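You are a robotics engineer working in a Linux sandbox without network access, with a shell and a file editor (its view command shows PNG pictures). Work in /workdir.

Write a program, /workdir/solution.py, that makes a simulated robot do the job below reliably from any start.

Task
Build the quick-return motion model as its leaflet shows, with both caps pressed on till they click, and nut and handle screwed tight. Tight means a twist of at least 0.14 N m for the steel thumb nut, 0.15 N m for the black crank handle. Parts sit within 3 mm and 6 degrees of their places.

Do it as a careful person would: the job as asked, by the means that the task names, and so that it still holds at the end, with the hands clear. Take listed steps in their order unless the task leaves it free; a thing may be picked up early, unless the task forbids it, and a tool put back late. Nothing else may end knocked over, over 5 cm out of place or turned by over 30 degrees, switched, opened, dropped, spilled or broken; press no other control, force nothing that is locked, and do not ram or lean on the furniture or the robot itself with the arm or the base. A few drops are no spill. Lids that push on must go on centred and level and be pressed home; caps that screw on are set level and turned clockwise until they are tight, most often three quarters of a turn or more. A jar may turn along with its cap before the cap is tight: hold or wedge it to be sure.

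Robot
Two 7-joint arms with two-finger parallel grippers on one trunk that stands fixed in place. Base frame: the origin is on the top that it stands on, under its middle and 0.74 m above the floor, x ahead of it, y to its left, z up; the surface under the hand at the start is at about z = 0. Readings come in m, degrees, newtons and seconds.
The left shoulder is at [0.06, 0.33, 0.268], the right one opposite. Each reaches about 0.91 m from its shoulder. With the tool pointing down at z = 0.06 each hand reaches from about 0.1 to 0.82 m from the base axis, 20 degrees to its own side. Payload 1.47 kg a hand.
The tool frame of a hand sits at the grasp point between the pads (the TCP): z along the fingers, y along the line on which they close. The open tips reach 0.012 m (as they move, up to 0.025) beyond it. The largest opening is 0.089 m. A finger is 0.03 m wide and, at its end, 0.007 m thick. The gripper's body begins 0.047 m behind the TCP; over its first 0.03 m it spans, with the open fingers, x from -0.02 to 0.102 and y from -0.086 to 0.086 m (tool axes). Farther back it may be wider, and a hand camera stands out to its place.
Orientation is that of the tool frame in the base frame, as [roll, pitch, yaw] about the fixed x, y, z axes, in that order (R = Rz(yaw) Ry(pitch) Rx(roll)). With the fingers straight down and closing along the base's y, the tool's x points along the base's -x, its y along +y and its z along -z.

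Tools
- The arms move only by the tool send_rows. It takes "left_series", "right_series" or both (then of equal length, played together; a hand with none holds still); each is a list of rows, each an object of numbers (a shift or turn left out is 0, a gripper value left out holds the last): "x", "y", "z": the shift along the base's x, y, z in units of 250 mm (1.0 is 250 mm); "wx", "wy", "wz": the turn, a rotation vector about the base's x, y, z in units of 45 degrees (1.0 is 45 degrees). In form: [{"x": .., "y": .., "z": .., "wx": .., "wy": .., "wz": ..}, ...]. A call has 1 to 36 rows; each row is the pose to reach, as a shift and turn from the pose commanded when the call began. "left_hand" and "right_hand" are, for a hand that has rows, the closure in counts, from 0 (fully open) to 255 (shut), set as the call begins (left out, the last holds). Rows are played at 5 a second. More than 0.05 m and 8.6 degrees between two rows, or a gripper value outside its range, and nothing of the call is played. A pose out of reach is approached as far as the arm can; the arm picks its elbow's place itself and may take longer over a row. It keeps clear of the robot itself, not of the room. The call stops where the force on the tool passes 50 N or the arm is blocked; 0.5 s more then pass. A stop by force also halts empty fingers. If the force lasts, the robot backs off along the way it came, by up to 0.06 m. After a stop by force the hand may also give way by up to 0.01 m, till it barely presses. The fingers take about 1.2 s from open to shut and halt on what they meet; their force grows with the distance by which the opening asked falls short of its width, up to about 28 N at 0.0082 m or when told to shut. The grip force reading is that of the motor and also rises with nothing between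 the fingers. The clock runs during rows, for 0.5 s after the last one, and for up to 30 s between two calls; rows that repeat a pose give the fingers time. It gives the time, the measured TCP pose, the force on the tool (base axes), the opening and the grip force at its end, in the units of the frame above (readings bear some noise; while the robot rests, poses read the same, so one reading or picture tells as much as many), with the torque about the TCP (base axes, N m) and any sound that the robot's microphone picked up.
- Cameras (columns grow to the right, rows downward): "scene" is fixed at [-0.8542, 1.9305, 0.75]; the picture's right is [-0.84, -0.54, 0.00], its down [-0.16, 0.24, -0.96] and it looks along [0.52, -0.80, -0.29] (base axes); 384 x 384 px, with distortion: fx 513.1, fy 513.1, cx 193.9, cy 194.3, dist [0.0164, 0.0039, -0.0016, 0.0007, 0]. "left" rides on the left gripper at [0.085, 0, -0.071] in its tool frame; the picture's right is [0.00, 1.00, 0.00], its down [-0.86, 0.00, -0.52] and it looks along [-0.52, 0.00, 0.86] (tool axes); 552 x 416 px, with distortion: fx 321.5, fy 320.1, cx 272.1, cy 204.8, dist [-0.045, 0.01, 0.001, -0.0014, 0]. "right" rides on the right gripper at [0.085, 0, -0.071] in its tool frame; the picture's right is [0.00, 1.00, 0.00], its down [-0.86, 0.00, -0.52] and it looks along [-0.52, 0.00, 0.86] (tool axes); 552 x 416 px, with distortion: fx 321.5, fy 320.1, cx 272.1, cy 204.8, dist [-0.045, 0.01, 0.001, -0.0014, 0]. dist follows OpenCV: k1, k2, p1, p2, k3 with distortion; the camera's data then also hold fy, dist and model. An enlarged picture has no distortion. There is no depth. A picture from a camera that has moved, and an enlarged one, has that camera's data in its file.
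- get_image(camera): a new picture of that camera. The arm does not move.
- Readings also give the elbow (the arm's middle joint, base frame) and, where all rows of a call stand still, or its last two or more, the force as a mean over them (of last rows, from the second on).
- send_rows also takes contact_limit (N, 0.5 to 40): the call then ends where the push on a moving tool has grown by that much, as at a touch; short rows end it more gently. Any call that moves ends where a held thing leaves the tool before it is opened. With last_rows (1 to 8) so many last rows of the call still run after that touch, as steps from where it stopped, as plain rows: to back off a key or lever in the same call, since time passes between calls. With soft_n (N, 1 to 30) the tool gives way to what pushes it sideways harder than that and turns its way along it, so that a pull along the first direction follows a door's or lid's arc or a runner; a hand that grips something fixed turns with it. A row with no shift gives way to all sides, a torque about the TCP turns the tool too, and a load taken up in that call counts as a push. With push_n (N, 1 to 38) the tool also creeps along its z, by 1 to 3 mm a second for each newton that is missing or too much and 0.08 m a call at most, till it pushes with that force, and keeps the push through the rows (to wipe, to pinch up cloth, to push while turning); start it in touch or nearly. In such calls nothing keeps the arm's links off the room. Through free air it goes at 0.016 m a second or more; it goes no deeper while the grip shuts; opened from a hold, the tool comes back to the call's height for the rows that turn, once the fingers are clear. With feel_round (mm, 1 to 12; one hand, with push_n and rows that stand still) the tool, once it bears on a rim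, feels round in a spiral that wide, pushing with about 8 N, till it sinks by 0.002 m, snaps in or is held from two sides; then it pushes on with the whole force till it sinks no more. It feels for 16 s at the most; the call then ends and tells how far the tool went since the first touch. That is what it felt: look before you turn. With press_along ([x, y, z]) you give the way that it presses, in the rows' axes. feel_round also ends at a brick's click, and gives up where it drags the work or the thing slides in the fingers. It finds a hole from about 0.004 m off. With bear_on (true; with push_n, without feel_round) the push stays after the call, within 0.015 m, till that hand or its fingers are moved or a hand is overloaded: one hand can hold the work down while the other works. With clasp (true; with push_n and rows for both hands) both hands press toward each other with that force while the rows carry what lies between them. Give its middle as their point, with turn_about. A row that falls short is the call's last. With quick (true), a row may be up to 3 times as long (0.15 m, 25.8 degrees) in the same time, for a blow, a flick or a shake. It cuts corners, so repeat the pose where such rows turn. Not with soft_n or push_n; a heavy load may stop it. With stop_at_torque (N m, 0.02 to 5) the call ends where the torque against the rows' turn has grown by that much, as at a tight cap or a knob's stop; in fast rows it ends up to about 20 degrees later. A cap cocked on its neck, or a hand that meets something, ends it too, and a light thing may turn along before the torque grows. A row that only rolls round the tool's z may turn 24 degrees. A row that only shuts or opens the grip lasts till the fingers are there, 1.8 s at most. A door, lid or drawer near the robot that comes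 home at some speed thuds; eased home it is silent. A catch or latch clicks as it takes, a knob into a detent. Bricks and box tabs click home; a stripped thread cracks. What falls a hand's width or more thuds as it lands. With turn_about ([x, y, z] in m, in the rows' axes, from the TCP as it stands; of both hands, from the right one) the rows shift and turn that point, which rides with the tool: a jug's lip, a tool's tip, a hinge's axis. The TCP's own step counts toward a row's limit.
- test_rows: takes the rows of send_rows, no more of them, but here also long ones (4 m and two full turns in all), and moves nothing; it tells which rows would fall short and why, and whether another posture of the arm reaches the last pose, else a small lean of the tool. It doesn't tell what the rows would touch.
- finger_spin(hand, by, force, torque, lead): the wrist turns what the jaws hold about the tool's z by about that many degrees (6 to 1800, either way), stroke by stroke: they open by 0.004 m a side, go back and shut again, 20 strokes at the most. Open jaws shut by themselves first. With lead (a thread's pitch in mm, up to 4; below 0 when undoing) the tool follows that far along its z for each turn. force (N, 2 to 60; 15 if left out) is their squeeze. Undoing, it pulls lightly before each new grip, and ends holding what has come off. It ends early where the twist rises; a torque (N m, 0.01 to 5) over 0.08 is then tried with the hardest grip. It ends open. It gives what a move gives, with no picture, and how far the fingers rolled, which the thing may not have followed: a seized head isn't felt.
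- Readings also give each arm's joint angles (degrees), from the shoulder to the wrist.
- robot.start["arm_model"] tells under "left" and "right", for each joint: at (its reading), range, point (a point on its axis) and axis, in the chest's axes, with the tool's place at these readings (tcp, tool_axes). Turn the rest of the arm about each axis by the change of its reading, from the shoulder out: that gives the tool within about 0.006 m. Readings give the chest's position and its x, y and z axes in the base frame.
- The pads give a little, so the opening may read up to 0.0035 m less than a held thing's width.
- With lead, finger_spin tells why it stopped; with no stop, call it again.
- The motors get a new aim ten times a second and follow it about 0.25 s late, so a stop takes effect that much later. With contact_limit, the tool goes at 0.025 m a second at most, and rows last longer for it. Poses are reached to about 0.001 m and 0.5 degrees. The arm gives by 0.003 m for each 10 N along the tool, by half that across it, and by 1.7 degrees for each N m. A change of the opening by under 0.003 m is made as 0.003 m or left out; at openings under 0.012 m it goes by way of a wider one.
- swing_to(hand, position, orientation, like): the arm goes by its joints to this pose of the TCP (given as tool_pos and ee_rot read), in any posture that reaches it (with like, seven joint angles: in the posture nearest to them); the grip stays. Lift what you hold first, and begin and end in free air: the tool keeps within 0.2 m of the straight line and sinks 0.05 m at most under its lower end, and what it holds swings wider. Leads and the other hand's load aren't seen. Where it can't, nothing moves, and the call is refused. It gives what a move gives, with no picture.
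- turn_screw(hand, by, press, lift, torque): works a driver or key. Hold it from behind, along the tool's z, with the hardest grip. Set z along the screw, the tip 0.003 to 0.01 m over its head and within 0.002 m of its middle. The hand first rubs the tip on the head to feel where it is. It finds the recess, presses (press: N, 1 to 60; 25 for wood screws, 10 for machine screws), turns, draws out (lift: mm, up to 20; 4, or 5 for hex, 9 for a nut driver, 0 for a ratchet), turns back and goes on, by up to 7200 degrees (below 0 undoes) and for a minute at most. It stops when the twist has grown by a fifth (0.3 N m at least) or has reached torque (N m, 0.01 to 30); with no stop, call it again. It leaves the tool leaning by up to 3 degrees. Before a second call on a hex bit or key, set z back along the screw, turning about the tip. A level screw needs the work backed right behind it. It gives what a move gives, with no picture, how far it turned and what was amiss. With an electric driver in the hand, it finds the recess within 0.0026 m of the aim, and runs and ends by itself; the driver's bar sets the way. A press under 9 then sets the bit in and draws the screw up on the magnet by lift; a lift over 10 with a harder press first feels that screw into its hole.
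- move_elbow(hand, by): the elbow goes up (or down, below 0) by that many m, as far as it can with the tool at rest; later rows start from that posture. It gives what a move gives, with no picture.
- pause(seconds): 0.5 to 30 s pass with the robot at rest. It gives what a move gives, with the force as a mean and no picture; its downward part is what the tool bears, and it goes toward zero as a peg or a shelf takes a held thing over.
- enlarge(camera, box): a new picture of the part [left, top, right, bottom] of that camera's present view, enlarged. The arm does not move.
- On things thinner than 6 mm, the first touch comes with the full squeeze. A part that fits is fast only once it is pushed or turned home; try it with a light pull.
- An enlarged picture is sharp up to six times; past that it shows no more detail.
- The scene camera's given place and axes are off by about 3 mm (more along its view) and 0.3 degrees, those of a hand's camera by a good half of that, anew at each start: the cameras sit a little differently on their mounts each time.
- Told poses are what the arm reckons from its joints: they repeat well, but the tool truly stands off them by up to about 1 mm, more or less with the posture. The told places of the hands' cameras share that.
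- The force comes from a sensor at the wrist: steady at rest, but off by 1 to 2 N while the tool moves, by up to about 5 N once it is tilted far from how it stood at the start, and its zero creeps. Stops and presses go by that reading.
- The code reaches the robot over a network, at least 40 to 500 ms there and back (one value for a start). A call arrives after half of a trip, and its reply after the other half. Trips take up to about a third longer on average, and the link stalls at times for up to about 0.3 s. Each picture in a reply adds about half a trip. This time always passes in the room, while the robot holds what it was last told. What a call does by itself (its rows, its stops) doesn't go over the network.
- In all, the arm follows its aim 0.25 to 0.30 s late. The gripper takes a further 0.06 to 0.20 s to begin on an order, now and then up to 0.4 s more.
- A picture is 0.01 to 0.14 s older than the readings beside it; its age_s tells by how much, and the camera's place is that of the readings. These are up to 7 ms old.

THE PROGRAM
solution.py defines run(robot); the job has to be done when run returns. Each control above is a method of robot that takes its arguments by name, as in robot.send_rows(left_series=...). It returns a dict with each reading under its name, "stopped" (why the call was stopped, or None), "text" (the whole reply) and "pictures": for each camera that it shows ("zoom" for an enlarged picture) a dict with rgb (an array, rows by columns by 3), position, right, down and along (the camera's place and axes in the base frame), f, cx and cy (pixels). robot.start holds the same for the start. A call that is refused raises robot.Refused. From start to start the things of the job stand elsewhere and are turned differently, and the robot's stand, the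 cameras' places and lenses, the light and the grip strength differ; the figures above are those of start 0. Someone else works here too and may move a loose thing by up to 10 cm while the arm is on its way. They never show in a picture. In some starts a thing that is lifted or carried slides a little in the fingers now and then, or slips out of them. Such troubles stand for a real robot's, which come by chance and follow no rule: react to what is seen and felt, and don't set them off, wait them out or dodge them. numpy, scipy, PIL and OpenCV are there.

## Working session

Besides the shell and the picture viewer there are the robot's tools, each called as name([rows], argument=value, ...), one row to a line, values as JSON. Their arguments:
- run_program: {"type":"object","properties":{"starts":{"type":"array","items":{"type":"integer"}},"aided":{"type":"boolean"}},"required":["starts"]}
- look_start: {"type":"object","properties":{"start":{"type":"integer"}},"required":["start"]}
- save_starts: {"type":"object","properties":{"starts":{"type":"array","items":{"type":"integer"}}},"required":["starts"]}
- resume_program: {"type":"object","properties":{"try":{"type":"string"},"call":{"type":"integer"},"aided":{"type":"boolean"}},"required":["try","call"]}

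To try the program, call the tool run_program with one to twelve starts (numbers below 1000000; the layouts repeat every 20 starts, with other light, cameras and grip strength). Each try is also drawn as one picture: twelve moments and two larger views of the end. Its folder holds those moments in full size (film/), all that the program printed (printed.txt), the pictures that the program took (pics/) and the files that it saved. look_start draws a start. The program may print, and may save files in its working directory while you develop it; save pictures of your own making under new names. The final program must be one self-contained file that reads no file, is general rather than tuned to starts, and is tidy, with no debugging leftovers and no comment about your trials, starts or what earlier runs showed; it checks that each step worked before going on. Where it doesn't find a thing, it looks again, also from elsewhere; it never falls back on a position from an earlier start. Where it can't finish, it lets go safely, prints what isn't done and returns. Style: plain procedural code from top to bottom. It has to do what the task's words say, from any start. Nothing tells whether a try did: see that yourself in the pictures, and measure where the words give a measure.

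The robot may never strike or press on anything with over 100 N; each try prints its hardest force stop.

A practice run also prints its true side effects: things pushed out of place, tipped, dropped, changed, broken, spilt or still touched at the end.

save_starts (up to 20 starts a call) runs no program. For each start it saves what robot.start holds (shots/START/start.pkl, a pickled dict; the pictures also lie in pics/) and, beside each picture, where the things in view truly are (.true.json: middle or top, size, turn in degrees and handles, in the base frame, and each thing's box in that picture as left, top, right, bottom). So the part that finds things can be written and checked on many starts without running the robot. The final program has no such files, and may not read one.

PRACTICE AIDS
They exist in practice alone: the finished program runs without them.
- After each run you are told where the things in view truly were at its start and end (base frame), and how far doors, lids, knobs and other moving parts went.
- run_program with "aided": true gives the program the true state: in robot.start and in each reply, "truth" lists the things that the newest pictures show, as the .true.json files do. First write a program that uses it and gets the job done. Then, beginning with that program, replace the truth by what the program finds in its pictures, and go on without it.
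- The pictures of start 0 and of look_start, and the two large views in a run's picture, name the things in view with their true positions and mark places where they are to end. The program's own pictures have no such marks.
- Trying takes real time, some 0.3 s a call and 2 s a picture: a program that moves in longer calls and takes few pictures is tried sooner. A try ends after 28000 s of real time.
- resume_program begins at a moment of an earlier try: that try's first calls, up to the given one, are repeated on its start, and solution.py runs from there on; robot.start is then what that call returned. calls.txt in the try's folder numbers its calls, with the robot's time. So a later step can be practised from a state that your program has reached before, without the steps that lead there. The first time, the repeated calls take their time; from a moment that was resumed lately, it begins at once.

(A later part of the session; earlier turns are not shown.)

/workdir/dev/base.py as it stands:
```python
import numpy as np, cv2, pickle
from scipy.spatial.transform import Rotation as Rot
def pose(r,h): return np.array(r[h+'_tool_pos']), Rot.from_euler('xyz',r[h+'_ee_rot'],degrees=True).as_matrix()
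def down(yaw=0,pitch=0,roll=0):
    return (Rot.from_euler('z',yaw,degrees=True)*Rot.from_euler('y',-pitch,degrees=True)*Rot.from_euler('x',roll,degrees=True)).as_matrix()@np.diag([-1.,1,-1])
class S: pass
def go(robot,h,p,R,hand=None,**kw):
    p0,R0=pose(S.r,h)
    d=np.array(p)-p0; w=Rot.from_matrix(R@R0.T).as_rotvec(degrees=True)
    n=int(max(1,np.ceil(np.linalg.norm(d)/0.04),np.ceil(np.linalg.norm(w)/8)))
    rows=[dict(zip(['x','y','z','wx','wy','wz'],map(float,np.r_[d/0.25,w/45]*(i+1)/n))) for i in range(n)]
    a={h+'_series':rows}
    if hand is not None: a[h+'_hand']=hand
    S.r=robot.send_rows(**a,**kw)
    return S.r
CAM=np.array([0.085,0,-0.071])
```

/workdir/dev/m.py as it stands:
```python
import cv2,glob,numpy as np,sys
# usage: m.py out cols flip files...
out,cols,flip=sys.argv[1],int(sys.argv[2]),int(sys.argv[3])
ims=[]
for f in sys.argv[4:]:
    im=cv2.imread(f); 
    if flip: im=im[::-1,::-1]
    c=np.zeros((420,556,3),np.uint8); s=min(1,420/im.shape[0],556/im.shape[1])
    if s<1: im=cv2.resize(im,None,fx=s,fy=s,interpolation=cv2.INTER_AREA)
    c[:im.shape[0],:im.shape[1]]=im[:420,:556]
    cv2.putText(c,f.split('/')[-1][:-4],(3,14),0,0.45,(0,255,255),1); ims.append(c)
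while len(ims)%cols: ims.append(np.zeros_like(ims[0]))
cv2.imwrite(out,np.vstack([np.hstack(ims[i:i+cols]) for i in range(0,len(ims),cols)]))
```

View /workdir/v/a.png

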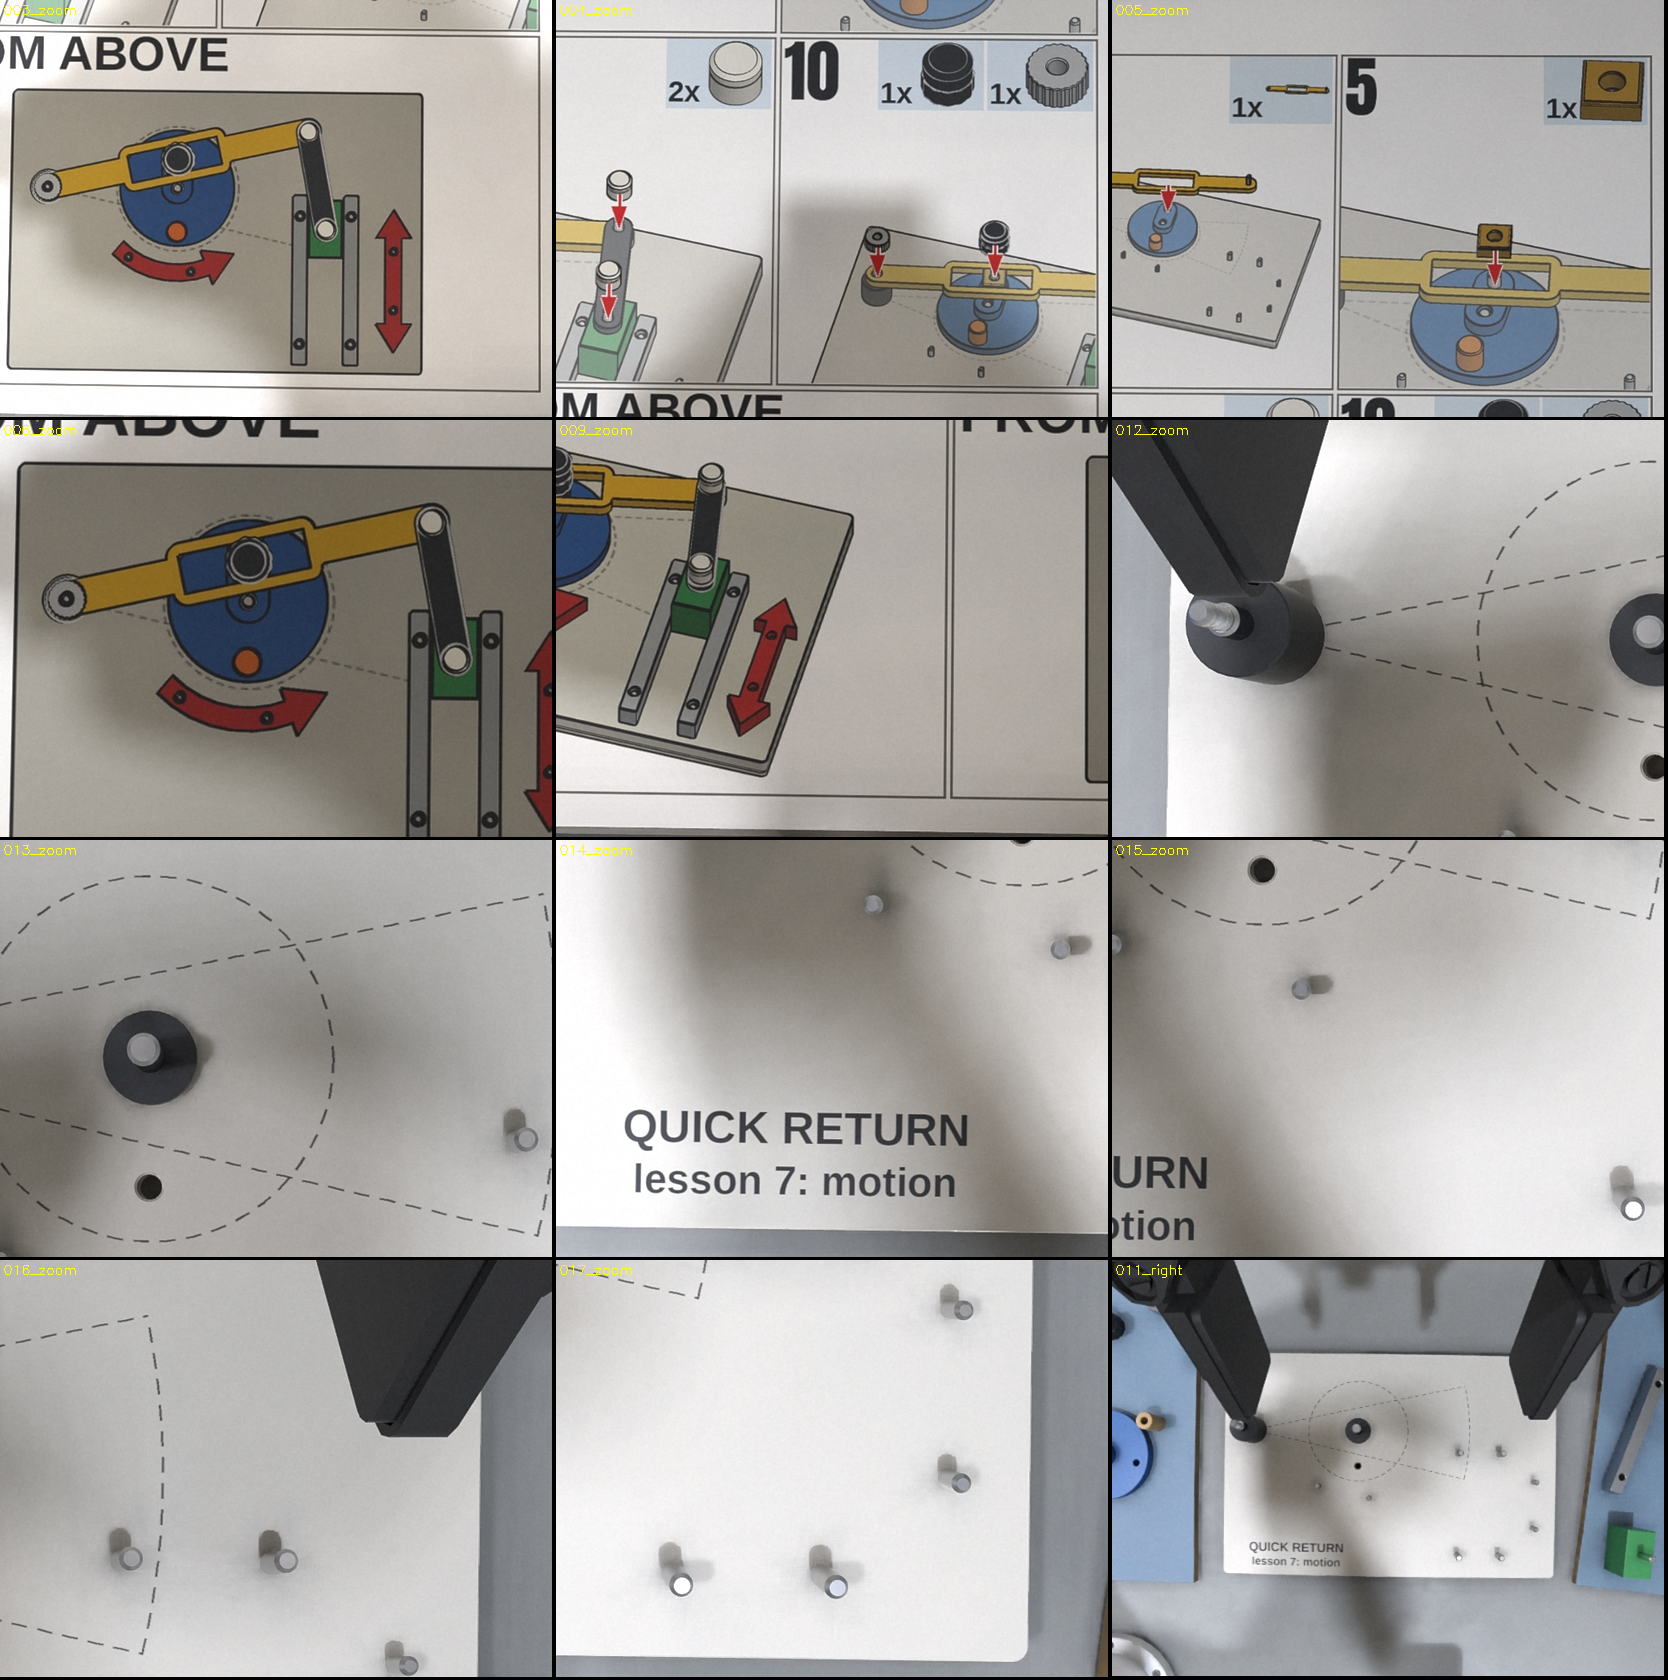

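```bash
cd /workdir; cat >> dev/base.py <<'E'
def proj(pic,P):
    d=np.array(P)-pic['position']; z=d@pic['along']
    return np.array([pic['cx']+pic['f']*(d@pic['right'])/z,pic['cy']+pic['f']*(d@pic['down'])/z]),z
def zoom(robot,h,pic,P,half):
    u,z=proj(pic,P); a=half*pic['f']/z
    return robot.enlarge(camera=h,box=[float(u[0]-a),float(u[1]-a*.75),float(u[0]+a),float(u[1]+a*.75)])
def view(robot,h,P,half,yaw,pitch,d=0.21):
    R=down(yaw,pitch); al=R@np.array([-0.517,0,0.856])
    r=go(robot,h,np.array(P)-al*d-R@CAM,R)
    print(np.round(np.array(r[h+'_tool_pos'])-(np.array(P)-al*d-R@CAM),4),r['stopped'])
    a=half*321.5/d
    return robot.enlarge(camera=h,box=[272-a,205-a*.75,272+a,205+a*.75])
E
cat dev/base.py > solution.py; cat >> solution.py <<'E'
def run(robot):
    S.r=robot.start
    L=[((0.306,0.329,0.027),.065),((0.239,0.41,0.026),.03),((0.298,0.51,0.01),.03),((0.319,0.569,0.007),.03),((0.36,0.427,0.025),.09),((0.46,0.447,0.025),.09),((0.434,0.329,0.019),.03),((0.454,0.275,0.015),.03),((0.422,0.23,0.008),.03)]
    for P,hf in L: view(robot,'left',P,hf,0,-31,0.22)
    for P,hf in L: view(robot,'left',P,hf,-60 if P[1]<0.45 else 60,25,0.22)
    go(robot,'left',[0.4,0.4,0.3],down())
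    L=[((0.331,-0.186,0.015),.09),((0.216,-0.174,0.03),.045),((0.227,-0.348,0.021),.07),((0.334,-0.34,0.014),.08),((0.427,-0.394,0.014),.07)]
    for P,hf in L: view(robot,'right',P,hf,0,-31,0.22)
    for P,hf in L: view(robot,'right',P,hf,70,25,0.22)
    go(robot,'right',[0.35,-0.2,0.25],down(70))
    for P,hf in [((0.335,0.185,0.03),.04),((0.333,0.08,0.02),.04),((0.31,-0.04,0.02),.04)]:
        view(robot,'right',P,hf,70,30,0.22)
E
```

```text
(no output)
```

run_program(starts=[0])

```text
start 0: the program ran to its end; ended at 59 s after 64 calls; force stops 0; side effects: none; picture: runs/005_start0/film.png
truly, at the start (base frame, m): motion board middle [0.297, 0.051, 0.028], turned -91.0 degrees; blue crank wheel middle [0.306, 0.329, 0.027], turned -14.0 degrees; orange timing pin middle [0.239, 0.41, 0.026], turned 116.0 degrees; yellow slotted arm middle [0.41, 0.437, 0.025], turned 11.0 degrees; brass slide block middle [0.298, 0.51, 0.01], turned 171.0 degrees; guide rail middle [0.331, -0.186, 0.015], turned -112.0 degrees; guide rail middle [0.459, -0.256, 0.015], turned 125.0 degrees; green ram middle [0.216, -0.174, 0.03], turned -95.0 degrees; black link middle [0.227, -0.348, 0.021], turned -7.0 degrees; curved red arrow middle [0.427, -0.394, 0.014], turned 91.0 degrees; double red arrow middle [0.334, -0.34, 0.014], turned -43.0 degrees; white push cap middle [0.422, 0.23, 0.008], turned -5.0 degrees; white push cap middle [0.319, 0.569, 0.007], turned -173.0 degrees; steel thumb nut middle [0.454, 0.275, 0.015], turned 52.0 degrees; black crank handle middle [0.434, 0.329, 0.019], turned -110.0 degrees; parts board middle [0.34, 0.372, 0.014], turned -91.0 degrees
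truly, at the end (base frame, m): motion board middle [0.297, 0.051, 0.028], turned -91.0 degrees; blue crank wheel middle [0.306, 0.329, 0.027], turned -14.0 degrees; orange timing pin middle [0.239, 0.41, 0.026], turned 116.0 degrees; yellow slotted arm middle [0.41, 0.437, 0.025], turned 11.0 degrees; brass slide block middle [0.298, 0.51, 0.01], turned 171.0 degrees; guide rail middle [0.331, -0.186, 0.015], turned -112.0 degrees; guide rail middle [0.459, -0.256, 0.015], turned 125.0 degrees; green ram middle [0.216, -0.174, 0.03], turned -95.0 degrees; black link middle [0.227, -0.348, 0.021], turned -7.0 degrees; curved red arrow middle [0.427, -0.394, 0.014], turned 91.0 degrees; double red arrow middle [0.334, -0.34, 0.014], turned -43.0 degrees; white push cap middle [0.422, 0.23, 0.008], turned -5.0 degrees; white push cap middle [0.319, 0.569, 0.007], turned -173.0 degrees; steel thumb nut middle [0.454, 0.275, 0.015], turned 52.0 degrees; black crank handle middle [0.434, 0.329, 0.019], turned -110.0 degrees; parts board middle [0.321, -0.281, 0.009], turned -97.0 degrees
[-0.0003  0.0002 -0.0003] None
[-0.0005 -0.0006  0.0003] None
[ 0.0011  0.0003 -0.0005] None
[-0.0004  0.0009  0.0003] None
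[-0.0002 -0.0017  0.0004] None
[ 0.0003  0.0007 -0.0008] None
[-0.0006  0.0002  0.0007] None
[ 0.0006  0.001  -0.0003] None
[ 0.0002 -0.0003  0.0002] None
[ 0.0521 -0.0465  0.0012] None
[ 0.1175 -0.1274  0.0027] None
[ 0.0202 -0.0306  0.0069] None
[ 0.0006  0.0009 -0.0003] None
[-0.0192  0.0042 -0.0089] None
[-0.1167 -0.0159 -0.0082] None
[-0.0878  0.0991 -0.002 ] None
[-0.1037  0.1477  0.0027] None
[-0.0674  0.1837  0.0105] None
[ 0.0003 -0.0004  0.0003] None
[-0.0008 -0.0001 -0.0005] None
[ 0.0002 -0.0001  0.0001] None
[0.0002 0.0008 0.0006] None
[ 0.0006 -0.0001 -0.0006] None
[ 0.1359 -0.1176  0.0172] stopped in row 3 (right hand): the arm was blocked; the commanded pose is now the measured one
[ 0.2484 -0.1235  0.0037] stopped in row 2 (right hand): the arm was blocked; the commanded pose is now the measured one
[0.2319 0.0533 0.0132] stopped in row 2 (right hand): the arm was blocked (forearm on something outside); the commanded pose is now the measured one
[0.1235 0.0496 0.0213] stopped in row 2 (right hand): the arm was blocked; the commanded pose is now the measured one
[0.0284 0.1027 0.0208] stopped in row 2 (right hand): the arm was blocked (forearm on something outside); the commanded pose is now the measured one
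[ 0.1207 -0.4575  0.0135] stopped in row 2 (right hand): the arm was blocked; the commanded pose is now the measured one
[ 0.1189 -0.3405  0.023 ] stopped in row 2 (right hand): the arm was blocked (forearm on something outside); the commanded pose is now the measured one
[ 0.1316 -0.1946  0.0214] stopped in row 2 (right hand): the arm was blocked (forearm on something outside); the commanded pose is now the measured one
```

```bash
cd /workdir; f=(runs/005_start0/pics/*zoom.png); python3 dev/m.py v/a.png 3 1 ${f[@]:0:9};  python3 dev/m.py v/b.png 3 1 ${f[@]:11:3} ${f[@]:18:5} ${f[@]:9:1}
```

```text
(no output)
```

View /workdir/v/a.png

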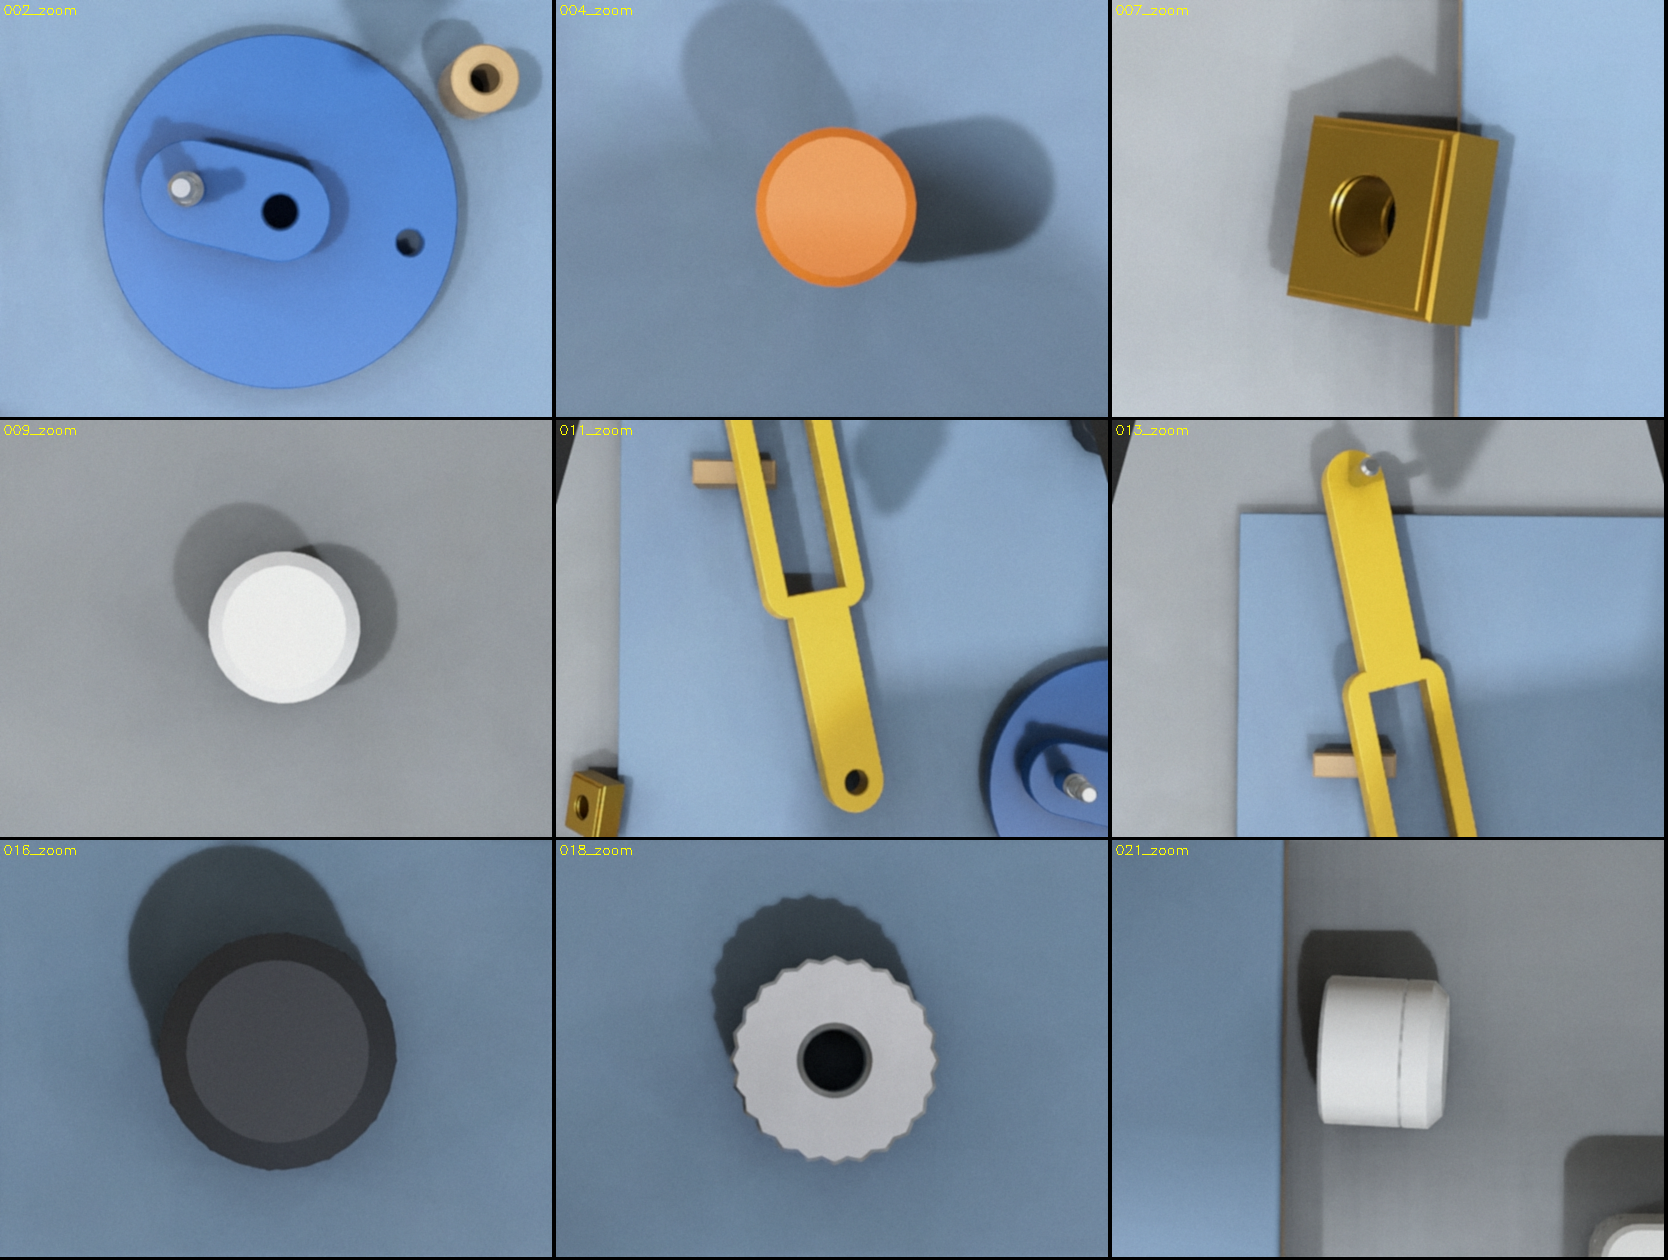

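View /workdir/v/b.png

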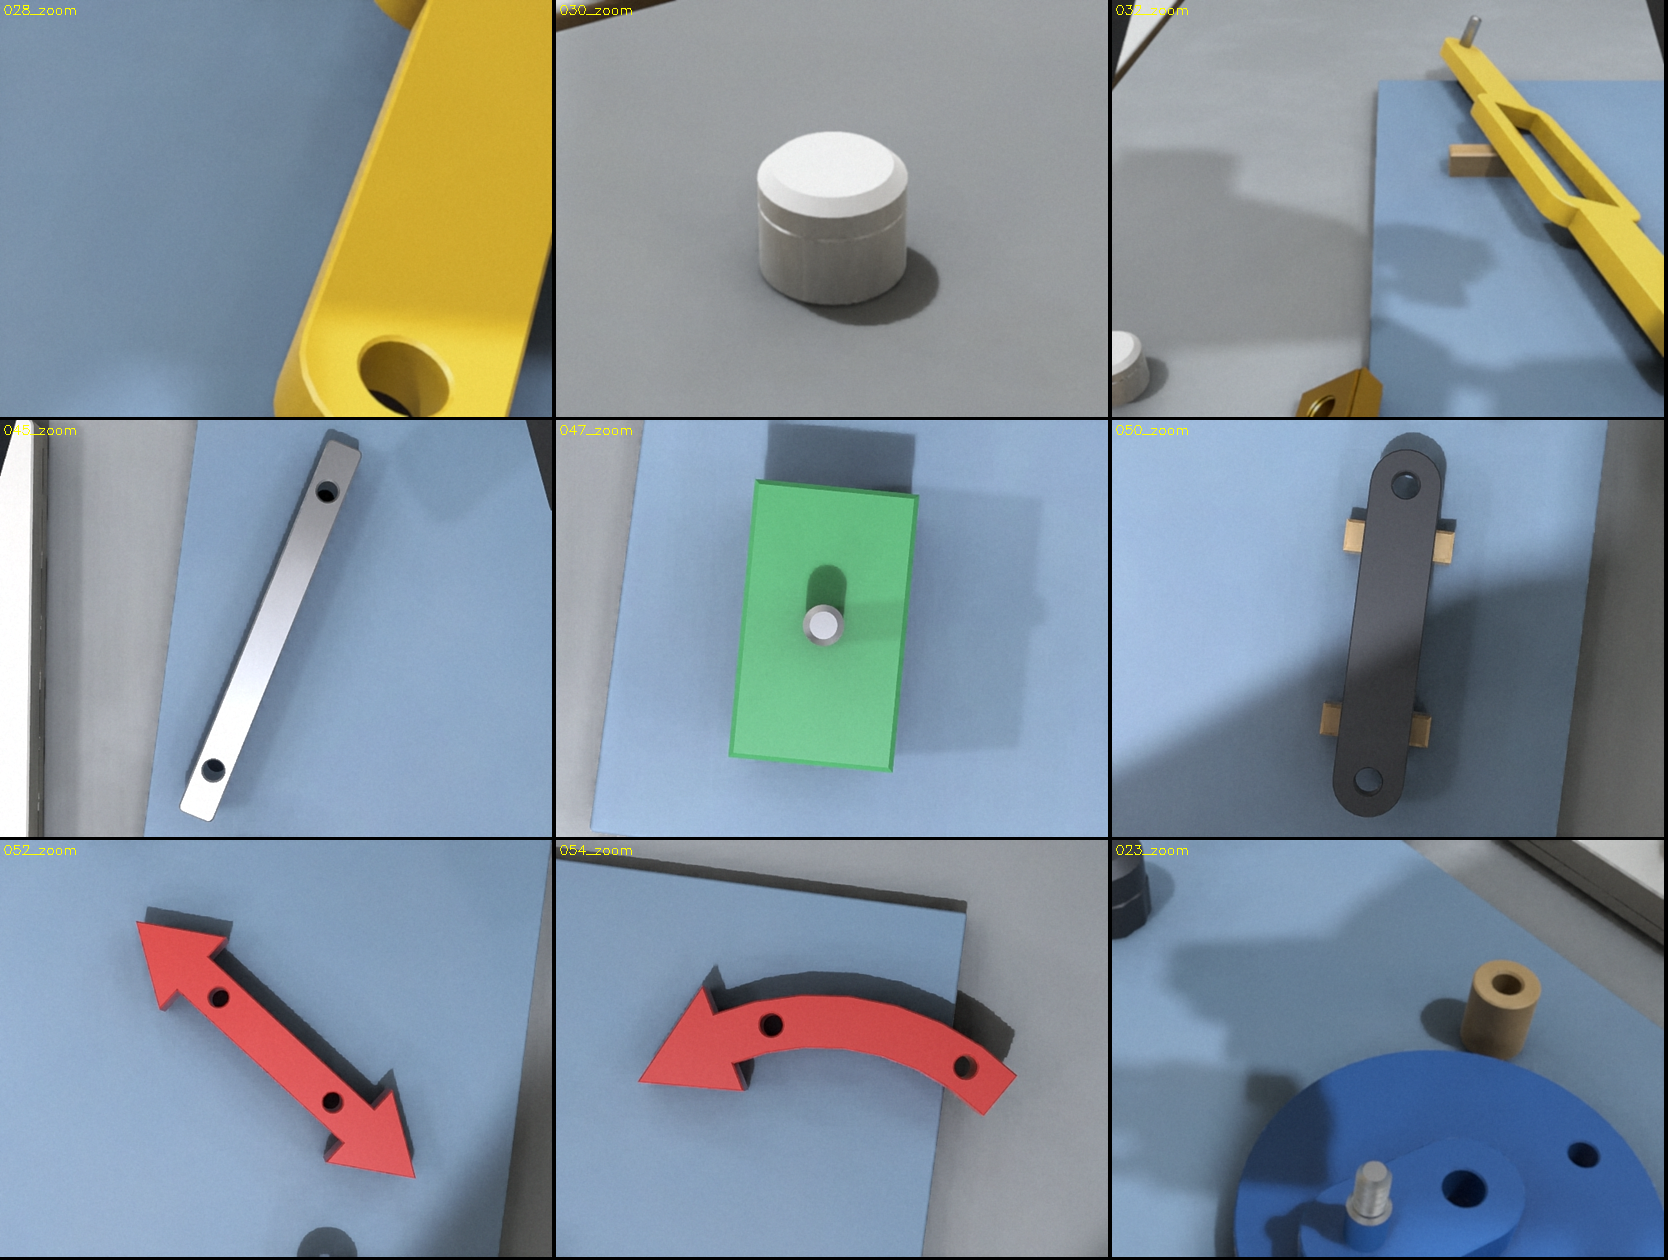

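View /workdir/runs/005_start0/film.png

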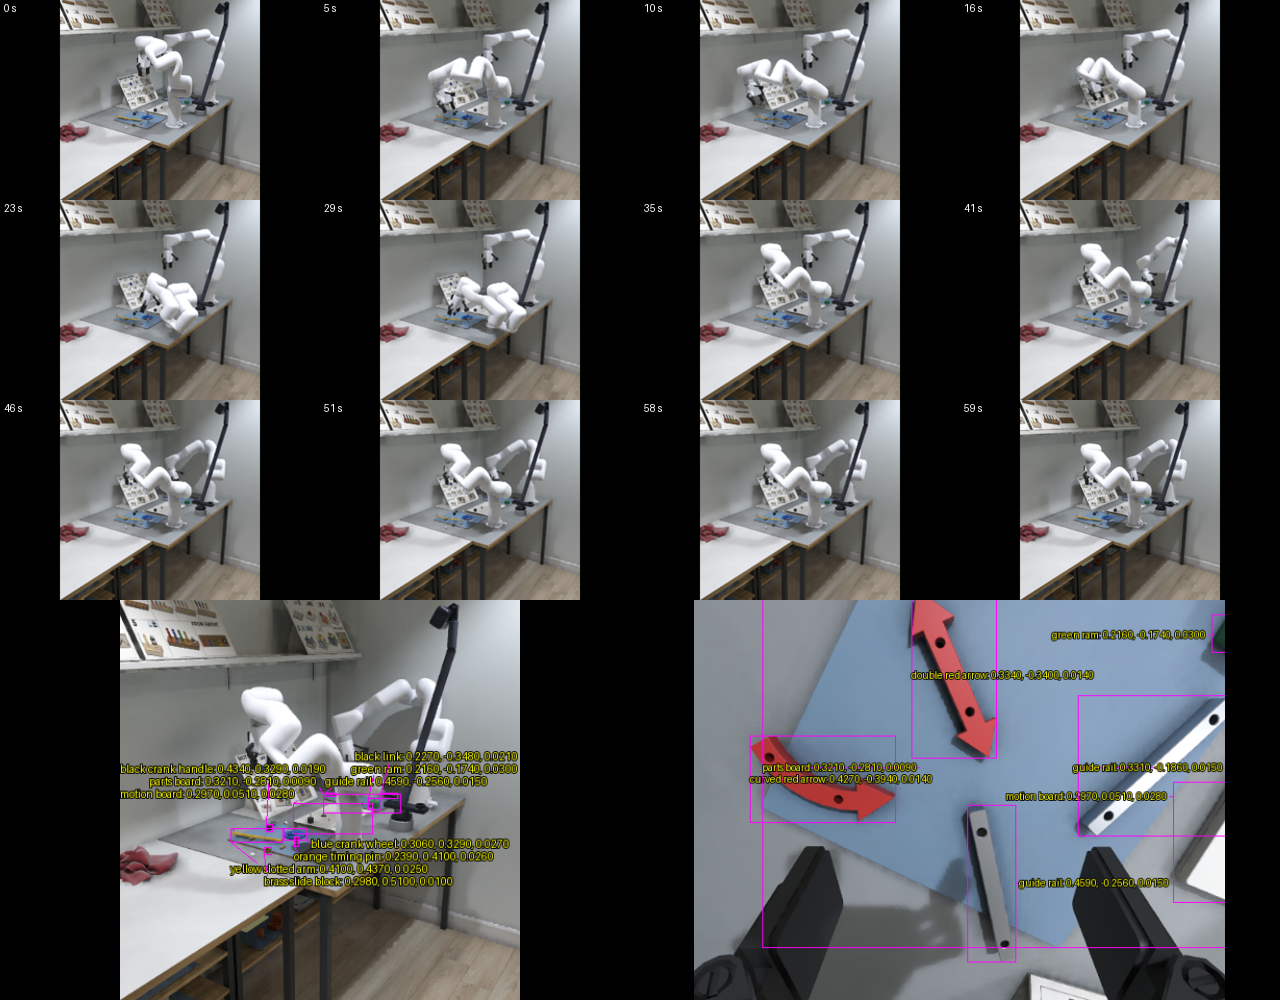

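```bash
cd /workdir; which gcc cc g++; python3 -c "import torch" ; python3 -c "import numba"; python3 -c "import mujoco"; pip list 2>/dev/null | head -40; cat >> dev/base.py <<'E'
def fk(m,q):
    R=np.eye(3); t=np.zeros(3); pts=[]; axs=[]
    for a,p,q0,qi in zip(np.array(m['axis']),np.array(m['point']),m['at'],q):
        a=a/np.linalg.norm(a)
        pts.append(R@p+t); axs.append(R@a)
        Ri=Rot.from_rotvec(a*np.radians(qi-q0)).as_matrix()
        t=t+R@(p-Ri@p); R=R@Ri
    c=np.array([0,0,0.268])
    return R@np.array(m['tcp'])+t+c, R@np.array(m['tool_axes']).T, np.array(pts)+c, np.array(axs)
def ik(m,p,R,q0,j3=0):
    q=np.array(q0,float); q[2]=j3; fr=[0,1,3,4,5,6]
    for i in range(100):
        P,RR,pts,axs=fk(m,q)
        e=np.r_[p-P,0.3*Rot.from_matrix(R@RR.T).as_rotvec()]
        if np.linalg.norm(e)<1e-5: break
        J=np.vstack([np.cross(axs,P-pts).T,0.3*axs.T])[:,fr]
        d=np.degrees(np.linalg.solve(J.T@J+1e-4*np.eye(6),J.T@e)); q[fr]+=d/max(1,abs(d).max()/20)
    return (q+180)%360-180
def swing(robot,h,p,R,j3=0):
    q=ik(robot.start['arm_model'][h],np.array(p),R,[30,0,0,80,0,80,0],j3)
    try:
        S.r=robot.swing_to(hand=h,position=list(map(float,p)),orientation=list(map(float,Rot.from_matrix(R).as_euler('xyz',degrees=True))),like=list(map(float,q)))
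    except robot.Refused as e:
        print('refused',p,q.round(),e); return None
    print('swing',h,np.round(p,3),q.round(),S.r[h+'_joint angles'],S.r['time'],np.round(np.array(S.r[h+'_tool_pos'])-p,4),S.r['stopped'])
    return S.r
E
cat dev/base.py > solution.py; cat >> solution.py <<'E'
import time,os
def run(robot):
    S.r=robot.start
    print(os.cpu_count(),os.getcwd(),os.uname())
    for h in ['left','right']:
        for q in [[0]*7,[0,0,0,90,0,90,0]]:
            P,R,pts,axs=fk(robot.start['arm_model'][h],q); print(h,P.round(4),R.round(3).tolist(),pts.round(4).tolist(),axs.round(3).tolist())
    t=time.time()
    swing(robot,'left',[0.35,0.4,0.25],down(180)); print(S.r['text']); print(time.time()-t); t=time.time()
    swing(robot,'right',[0.35,-0.25,0.25],down(180)); print(time.time()-t); t=time.time()
    robot.get_image(camera='right'); print('img',time.time()-t); t=time.time()
    robot.enlarge(camera='right',box=[200,150,340,255]); print('enl',time.time()-t); t=time.time()
    robot.get_image(camera='scene'); print('img',time.time()-t); t=time.time()
    for y in [140,100,140,180,220,260,220,180]:
        r=go(robot,'left',[0.35,0.4,0.25],down(y)); print(y,r['left_joint angles'],r['time'],time.time()-t); t=time.time()
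    for p in [[0.35,0.2,0.15],[0.3,0.0,0.15],[0.3,0.0,0.1],[0.3,0.2,0.15],[0.3,0.5,0.15],[0.3,0.5,0.08],[0.35,0.4,0.25]]:
        r=go(robot,'left',p,down(180)); print(p,r['left_joint angles'],r['time'],time.time()-t); t=time.time()
    swing(robot,'left',[0.35,0.4,0.25],down(180),20)
    swing(robot,'left',[0.35,0.4,0.25],down(180),0)
    swing(robot,'left',[0.35,0.42,0.25],down(180),0)
    swing(robot,'left',[0.35,0.42,0.25],down(90),0)
    swing(robot,'left',[0.35,0.42,0.25],down(-90),0)
    robot.get_image(camera='left')
    swing(robot,'left',[0.3,0.1,0.2],down(180),0)
    robot.get_image(camera='left')
    swing(robot,'left',[0.35,0.42,0.25],down(-90),0)
    swing(robot,'right',[0.35,-0.35,0.25],down(-90),0)
    robot.get_image(camera='right')
    swing(robot,'right',[0.35,-0.25,0.25],down(0),0)
    robot.get_image(camera='right')
    r=robot.pause(seconds=5); print(r['text'],time.time()-t)
    print(robot.test_rows(right_series=[dict(x=-0.2*i,z=-0.1*i) for i in range(1,7)]))
E
```

```text
which: no gcc in (/usr/local/sbin:/usr/local/bin:/usr/sbin:/usr/bin:/sbin:/bin)
which: no cc in (/usr/local/sbin:/usr/local/bin:/usr/sbin:/usr/bin:/sbin:/bin)
which: no g++ in (/usr/local/sbin:/usr/local/bin:/usr/sbin:/usr/bin:/sbin:/bin)
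Traceback (most recent call last):
  File "<string>", line 1, in <module>
    import torch
ModuleNotFoundError: No module named 'torch'
Traceback (most recent call last):
  File "<string>", line 1, in <module>
    import numba
ModuleNotFoundError: No module named 'numba'
```

run_program(starts=[0])

```text
start 0: the program ran to its end; ended at 65 s after 35 calls; force stops 0; side effects: none; picture: runs/006_start0/film.png
truly, at the start (base frame, m): motion board middle [0.297, 0.051, 0.028], turned -91.0 degrees; blue crank wheel middle [0.306, 0.329, 0.027], turned -14.0 degrees; orange timing pin middle [0.239, 0.41, 0.026], turned 116.0 degrees; yellow slotted arm middle [0.41, 0.437, 0.025], turned 11.0 degrees; brass slide block middle [0.298, 0.51, 0.01], turned 171.0 degrees; guide rail middle [0.331, -0.186, 0.015], turned -112.0 degrees; guide rail middle [0.459, -0.256, 0.015], turned 125.0 degrees; green ram middle [0.216, -0.174, 0.03], turned -95.0 degrees; black link middle [0.227, -0.348, 0.021], turned -7.0 degrees; curved red arrow middle [0.427, -0.394, 0.014], turned 91.0 degrees; double red arrow middle [0.334, -0.34, 0.014], turned -43.0 degrees; white push cap middle [0.422, 0.23, 0.008], turned -5.0 degrees; white push cap middle [0.319, 0.569, 0.007], turned -173.0 degrees; steel thumb nut middle [0.454, 0.275, 0.015], turned 52.0 degrees; black crank handle middle [0.434, 0.329, 0.019], turned -110.0 degrees; parts board middle [0.34, 0.372, 0.014], turned -91.0 degrees
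truly, at the end (base frame, m): motion board middle [0.297, 0.051, 0.028], turned -91.0 degrees; blue crank wheel middle [0.306, 0.329, 0.027], turned -14.0 degrees; orange timing pin middle [0.239, 0.41, 0.026], turned 116.0 degrees; yellow slotted arm middle [0.41, 0.437, 0.025], turned 11.0 degrees; brass slide block middle [0.298, 0.51, 0.01], turned 171.0 degrees; guide rail middle [0.331, -0.186, 0.015], turned -112.0 degrees; guide rail middle [0.459, -0.256, 0.015], turned 125.0 degrees; green ram middle [0.216, -0.174, 0.03], turned -95.0 degrees; black link middle [0.227, -0.348, 0.021], turned -7.0 degrees; curved red arrow middle [0.427, -0.394, 0.014], turned 91.0 degrees; double red arrow middle [0.334, -0.34, 0.014], turned -43.0 degrees; black crank handle middle [0.434, 0.329, 0.019], turned -110.0 degrees; parts board middle [0.321, -0.281, 0.009], turned -97.0 degrees; parts board middle [0.34, 0.372, 0.014], turned -91.0 degrees; motion model leaflet middle [0.63, 0.027, 0.133], turned -91.0 degrees
 20. 144.  13.  72. -26.] [-37.6, -37.6, 19.6, 144.3, 12.5, 72.2, -26.0] 38.8 [ 0.0001 -0.0001  0.0004] None
swing left [0.35 0.4  0.25] [-14. -35.   0. 145.   0.  71. -14.] [-13.0, -35.3, -0.6, 144.7, -0.3, 70.6, -13.5] 40.2 [-0.0001  0.      0.    ] None
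swing left [0.35 0.42 0.25] [-17. -34.   0. 144.   0.  70. -17.] [-17.1, -33.9, -0.2, 143.8, 0.0, 70.1, -17.5] 41.2 [ 0.0004  0.0001 -0.0003] None
swing left [0.35 0.42 0.25] [ -17.  -34.    0.  144.    0.   70. -107.] [-15.3, -34.1, -1.8, 144.0, -0.9, 70.1, -106.4] 43.8 [ 0.      0.0002 -0.0006] None
swing left [0.35 0.42 0.25] [-17. -34.   0. 144.   0.  70.  73.] [-17.3, -34.0, 0.1, 143.9, -0.1, 70.1, 72.7] 48.2 [ 0.0001  0.0006 -0.0004] None
swing left [0.3 0.1 0.2] [ 44. -25.   0. 146.   0.  59.  44.] [43.1, -25.3, 0.7, 146.0, 0.3, 59.2, 43.2] 50.6 [ 0.0001 -0.0004  0.0004] None
swing left [0.35 0.42 0.25] [-17. -34.   0. 144.   0.  70.  73.] [-17.2, -34.5, -0.2, 144.2, 0.0, 69.9, 72.6] 53.1 [-0.0004  0.0005  0.0003] None
swing right [ 0.35 -0.35  0.25] [ -4. -37.   0. 146.  -0.  71. -94.] [-4.5, -37.0, 0.4, 145.7, 0.2, 71.4, -94.3] 56.2 [ 0.     -0.0005  0.0002] None
swing right [ 0.35 -0.25  0.25] [  15.  -35.    0.  144.   -0.   70. -165.] [17.1, -34.7, -1.2, 144.3, -0.9, 70.6, -163.9] 58.7 [-0.0002  0.0004  0.0003] None
time: 64.6
left_tool_pos: [0.3498, 0.4201, 0.2502]
left_ee_rot: [179.7, 0.0, 89.9]
left_contact_force: [-0.4, 0.1, 0.0]
left_mean force: [-0.05, 0.13, 0.11]
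left_moment: [-0.01, -0.06, 0.01]
left_gripper_width: 0.0888
left_finger_force: 0.0
left_joint angles: [-17.1, -34.4, -0.2, 144.2, 0.0, 69.9, 72.6]
left_elbow: [-0.0568, 0.294, 0.5391]
right_tool_pos: [0.3499, -0.2499, 0.2494]
right_ee_rot: [-179.8, -0.1, -179.9]
right_contact_force: [-0.4, -0.6, 0.0]
right_mean force: [-0.22, -0.41, -0.01]
right_moment: [0.1, -0.06, 0.0]
right_gripper_width: 0.0888
right_finger_force: 0.0
right_joint angles: [17.0, -34.6, -1.2, 144.3, -0.9, 70.5, -163.8]
right_elbow: [-0.057, -0.367, 0.5388]
chest position: [0.0, 0.0001, 0.268]
chest axes: [[1.0, 0.0, 0.0], [0.0, 1.0, 0.0], [0.0, 0.0, 1.0]] 15.555318832397461
{'stopped': None, 'text': "right hand would fall short: row 4, 5, 6 (row 4: the arm would meet the robot's body; short by 0.005 m and 0.0 degrees; no clear posture reaches the last pose from here)", 'right hand would fall short': "row 4, 5, 6 (row 4: the arm would meet the robot's body; short by 0.005 m and 0.0 degrees; no clear posture reaches the last pose from here)", 'pictures': {}}
```

```bash
cd /workdir; grep -v '^\(left\|right\)_\|^chest\|^time' runs/006_start0/printed.txt | head -50; pip list 2>/dev/null; python3 -c "import mujoco; print(mujoco.__version__)"; python3 dev/m.py v/a.png 3 0 $(ls runs/006_start0/pics/*left.png runs/006_start0/pics/*right.png | grep -v 000_) $(ls runs/006_start0/pics/*scene.png | tail -1)
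```

```text
2 /workdir/runs/006_start0 posix.uname_result(sysname='Linux', nodename='vm', release='7.3.0-fc-v793', version='#1 SMP PREEMPT_DYNAMIC Tue Jan  1 00:00:00 UTC 1980', machine='x86_64')
left [-0.0411  0.33    1.1503] [[-1.0, -0.0, -0.0], [0.0, -1.0, 0.0], [-0.0, 0.0, 1.0]] [[0.06, 0.33, 0.268], [0.06, 0.33, 0.268], [0.06, 0.33, 0.561], [0.1125, 0.3299, 0.561], [0.0349, 0.33, 0.9035], [0.0349, 0.33, 0.9035], [-0.0411, 0.33, 1.0005]] [[0.0, 0.0, -1.0], [0.0, 1.0, 0.0], [0.0, -0.0, -1.0], [0.0, 1.0, -0.0], [0.0, -0.0, -1.0], [0.0, 1.0, -0.0], [0.0, -0.0, -1.0]]
left [0.531  0.33   0.3918] [[1.0, -0.0, 0.0], [-0.0, -1.0, 0.0], [0.0, -0.0, -1.0]] [[0.06, 0.33, 0.268], [0.06, 0.33, 0.268], [0.06, 0.33, 0.561], [0.1125, 0.3299, 0.561], [0.455, 0.33, 0.6385], [0.455, 0.33, 0.6385], [0.531, 0.33, 0.5416]] [[0.0, 0.0, -1.0], [0.0, 1.0, 0.0], [0.0, -0.0, -1.0], [0.0, 1.0, -0.0], [-1.0, 0.0, -0.0], [0.0, 1.0, 0.0], [-0.0, -0.0, 1.0]]
right [-0.0408 -0.3299  1.1504] [[-1.0, -0.0, -0.0], [0.0, -1.0, 0.0], [-0.0, 0.0, 1.0]] [[0.06, -0.33, 0.268], [0.06, -0.33, 0.268], [0.06, -0.33, 0.561], [0.1126, -0.33, 0.561], [0.035, -0.33, 0.9035], [0.035, -0.33, 0.9035], [-0.0409, -0.33, 1.0006]] [[0.0, 0.0, 1.0], [0.0, 1.0, 0.0], [0.0, 0.0, 1.0], [0.0, 1.0, 0.0], [0.0, -0.0, 1.0], [0.0, 1.0, 0.0], [-0.0, 0.0, 1.0]]
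right [ 0.5309 -0.3299  0.3917] [[1.0, -0.0, 0.0], [-0.0, -1.0, 0.0], [0.0, -0.0, -1.0]] [[0.06, -0.33, 0.268], [0.06, -0.33, 0.268], [0.06, -0.33, 0.561], [0.1126, -0.33, 0.561], [0.4551, -0.33, 0.6385], [0.4551, -0.33, 0.6385], [0.531, -0.33, 0.5415]] [[0.0, 0.0, 1.0], [0.0, 1.0, 0.0], [0.0, 0.0, 1.0], [0.0, 1.0, 0.0], [1.0, -0.0, -0.0], [0.0, 1.0, -0.0], [0.0, 0.0, -1.0]]
swing left [0.35 0.4  0.25] [-14. -35.   0. 145.   0.  71. -14.] [-12.8, -35.4, -0.8, 144.8, -0.4, 70.6, -13.2] 3.4 [-0.0004  0.0003  0.0001] None
1.9570646286010742
swing right [ 0.35 -0.25  0.25] [ 15. -35.   0. 144.  -0.  70.  15.] [14.7, -34.8, 0.6, 144.3, 0.5, 70.5, 15.1] 7.4 [-0.0004  0.0003  0.    ] None
2.1891355514526367
img 0.6777260303497314
enl 0.38135695457458496
img 0.3610196113586426
140 [-3.3, -35.8, -8.4, 144.7, -5.1, 70.8, -48.5] 9.9 0.98154616355896
100 [5.9, -36.8, -16.0, 144.5, -10.1, 71.5, -83.8] 12.0 1.133232593536377
140 [-3.2, -35.6, -8.5, 144.7, -5.4, 70.8, -48.2] 13.9 1.0361604690551758
180 [-11.9, -35.2, -1.3, 144.6, -0.8, 70.7, -12.8] 15.6 1.0550296306610107
220 [-22.0, -35.8, 7.0, 144.8, 4.1, 70.7, 22.5] 17.5 1.0333130359649658
260 [-30.8, -36.9, 14.2, 144.9, 8.9, 71.1, 57.9] 19.2 0.8816306591033936
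220 [-21.3, -35.4, 6.3, 144.6, 3.9, 70.8, 22.5] 21.1 1.1887667179107666
180 [-12.0, -35.2, -1.2, 144.5, -0.8, 70.7, -12.8] 23.0 0.9852967262268066
[0.35, 0.2, 0.15] [0.1, -25.9, 23.7, 153.4, 13.1, 51.4, 13.5] 25.7 1.3348455429077148
[0.3, 0.0, 0.15] [6.2, -8.2, 47.1, 136.6, 7.9, 49.5, 48.0] 27.6 1.0955524444580078
[0.3, 0.0, 0.1] [5.3, 0.6, 48.6, 140.0, -0.6, 39.6, 54.3] 28.7 0.5877196788787842
[0.3, 0.2, 0.15] [5.1, -38.4, 23.6, 161.4, 17.8, 55.6, 13.7] 30.6 0.9573438167572021
[0.3, 0.5, 0.15] [-22.0, -30.3, -12.7, 158.0, -8.7, 51.7, -27.5] 33.6 1.4952819347381592
[0.3, 0.5, 0.08] [-21.5, -18.9, -15.8, 163.2, -8.7, 35.1, -29.7] 35.5 1.0334587097167969
[0.35, 0.4, 0.25] [-12.3, -35.5, -0.8, 144.7, -0.6, 70.8, -13.1] 37.5 0.9509212970733643
swing left [0.35 0.4  0.25] [-38. -38.  20. 144.  13.  72. -26.] [-37.6, -37.6, 19.6, 144.3, 12.5, 72.2, -26.0] 38.8 [ 0.0001 -0.0001  0.0004] None
swing left [0.35 0.4  0.25] [-14. -35.   0. 145.   0.  71. -14.] [-13.0, -35.3, -0.6, 144.7, -0.3, 70.6, -13.5] 40.2 [-0.0001  0.      0.    ] None
swing left [0.35 0.42 0.25] [-17. -34.   0. 144.   0.  70. -17.] [-17.1, -33.9, -0.2, 143.8, 0.0, 70.1, -17.5] 41.2 [ 0.0004  0.0001 -0.0003] None
swing left [0.35 0.42 0.25] [ -17.  -34.    0.  144.    0.   70. -107.] [-15.3, -34.1, -1.8, 144.0, -0.9, 70.1, -106.4] 43.8 [ 0.      0.0002 -0.0006] None
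swing left [0.35 0.42 0.25] [-17. -34.   0. 144.   0.  70.  73.] [-17.3, -34.0, 0.1, 143.9, -0.1, 70.1, 72.7] 48.2 [ 0.0001  0.0006 -0.0004] None
swing left [0.3 0.1 0.2] [ 44. -25.   0. 146.   0.  59.  44.] [43.1, -25.3, 0.7, 146.0, 0.3, 59.2, 43.2] 50.6 [ 0.0001 -0.0004  0.0004] None
swing left [0.35 0.42 0.25] [-17. -34.   0. 144.   0.  70.  73.] [-17.2, -34.5, -0.2, 144.2, 0.0, 69.9, 72.6] 53.1 [-0.0004  0.0005  0.0003] None
swing right [ 0.35 -0.35  0.25] [ -4. -37.   0. 146.  -0.  71. -94.] [-4.5, -37.0, 0.4, 145.7, 0.2, 71.4, -94.3] 56.2 [ 0.     -0.0005  0.0002] None
swing right [ 0.35 -0.25  0.25] [  15.  -35.    0.  144.   -0.   70. -165.] [17.1, -34.7, -1.2, 144.3, -0.9, 70.6, -163.9] 58.7 [-0.0002  0.0004  0.0003] None
{'stopped': None, 'text': "right hand would fall short: row 4, 5, 6 (row 4: the arm would meet the robot's body; short by 0.005 m and 0.0 degrees; no clear posture reaches the last pose from here)", 'right hand would fall short': "row 4, 5, 6 (row 4: the arm would meet the robot's body; short by 0.005 m and 0.0 degrees; no clear posture reaches the last pose from here)", 'pictures': {}}
3.10.0
```

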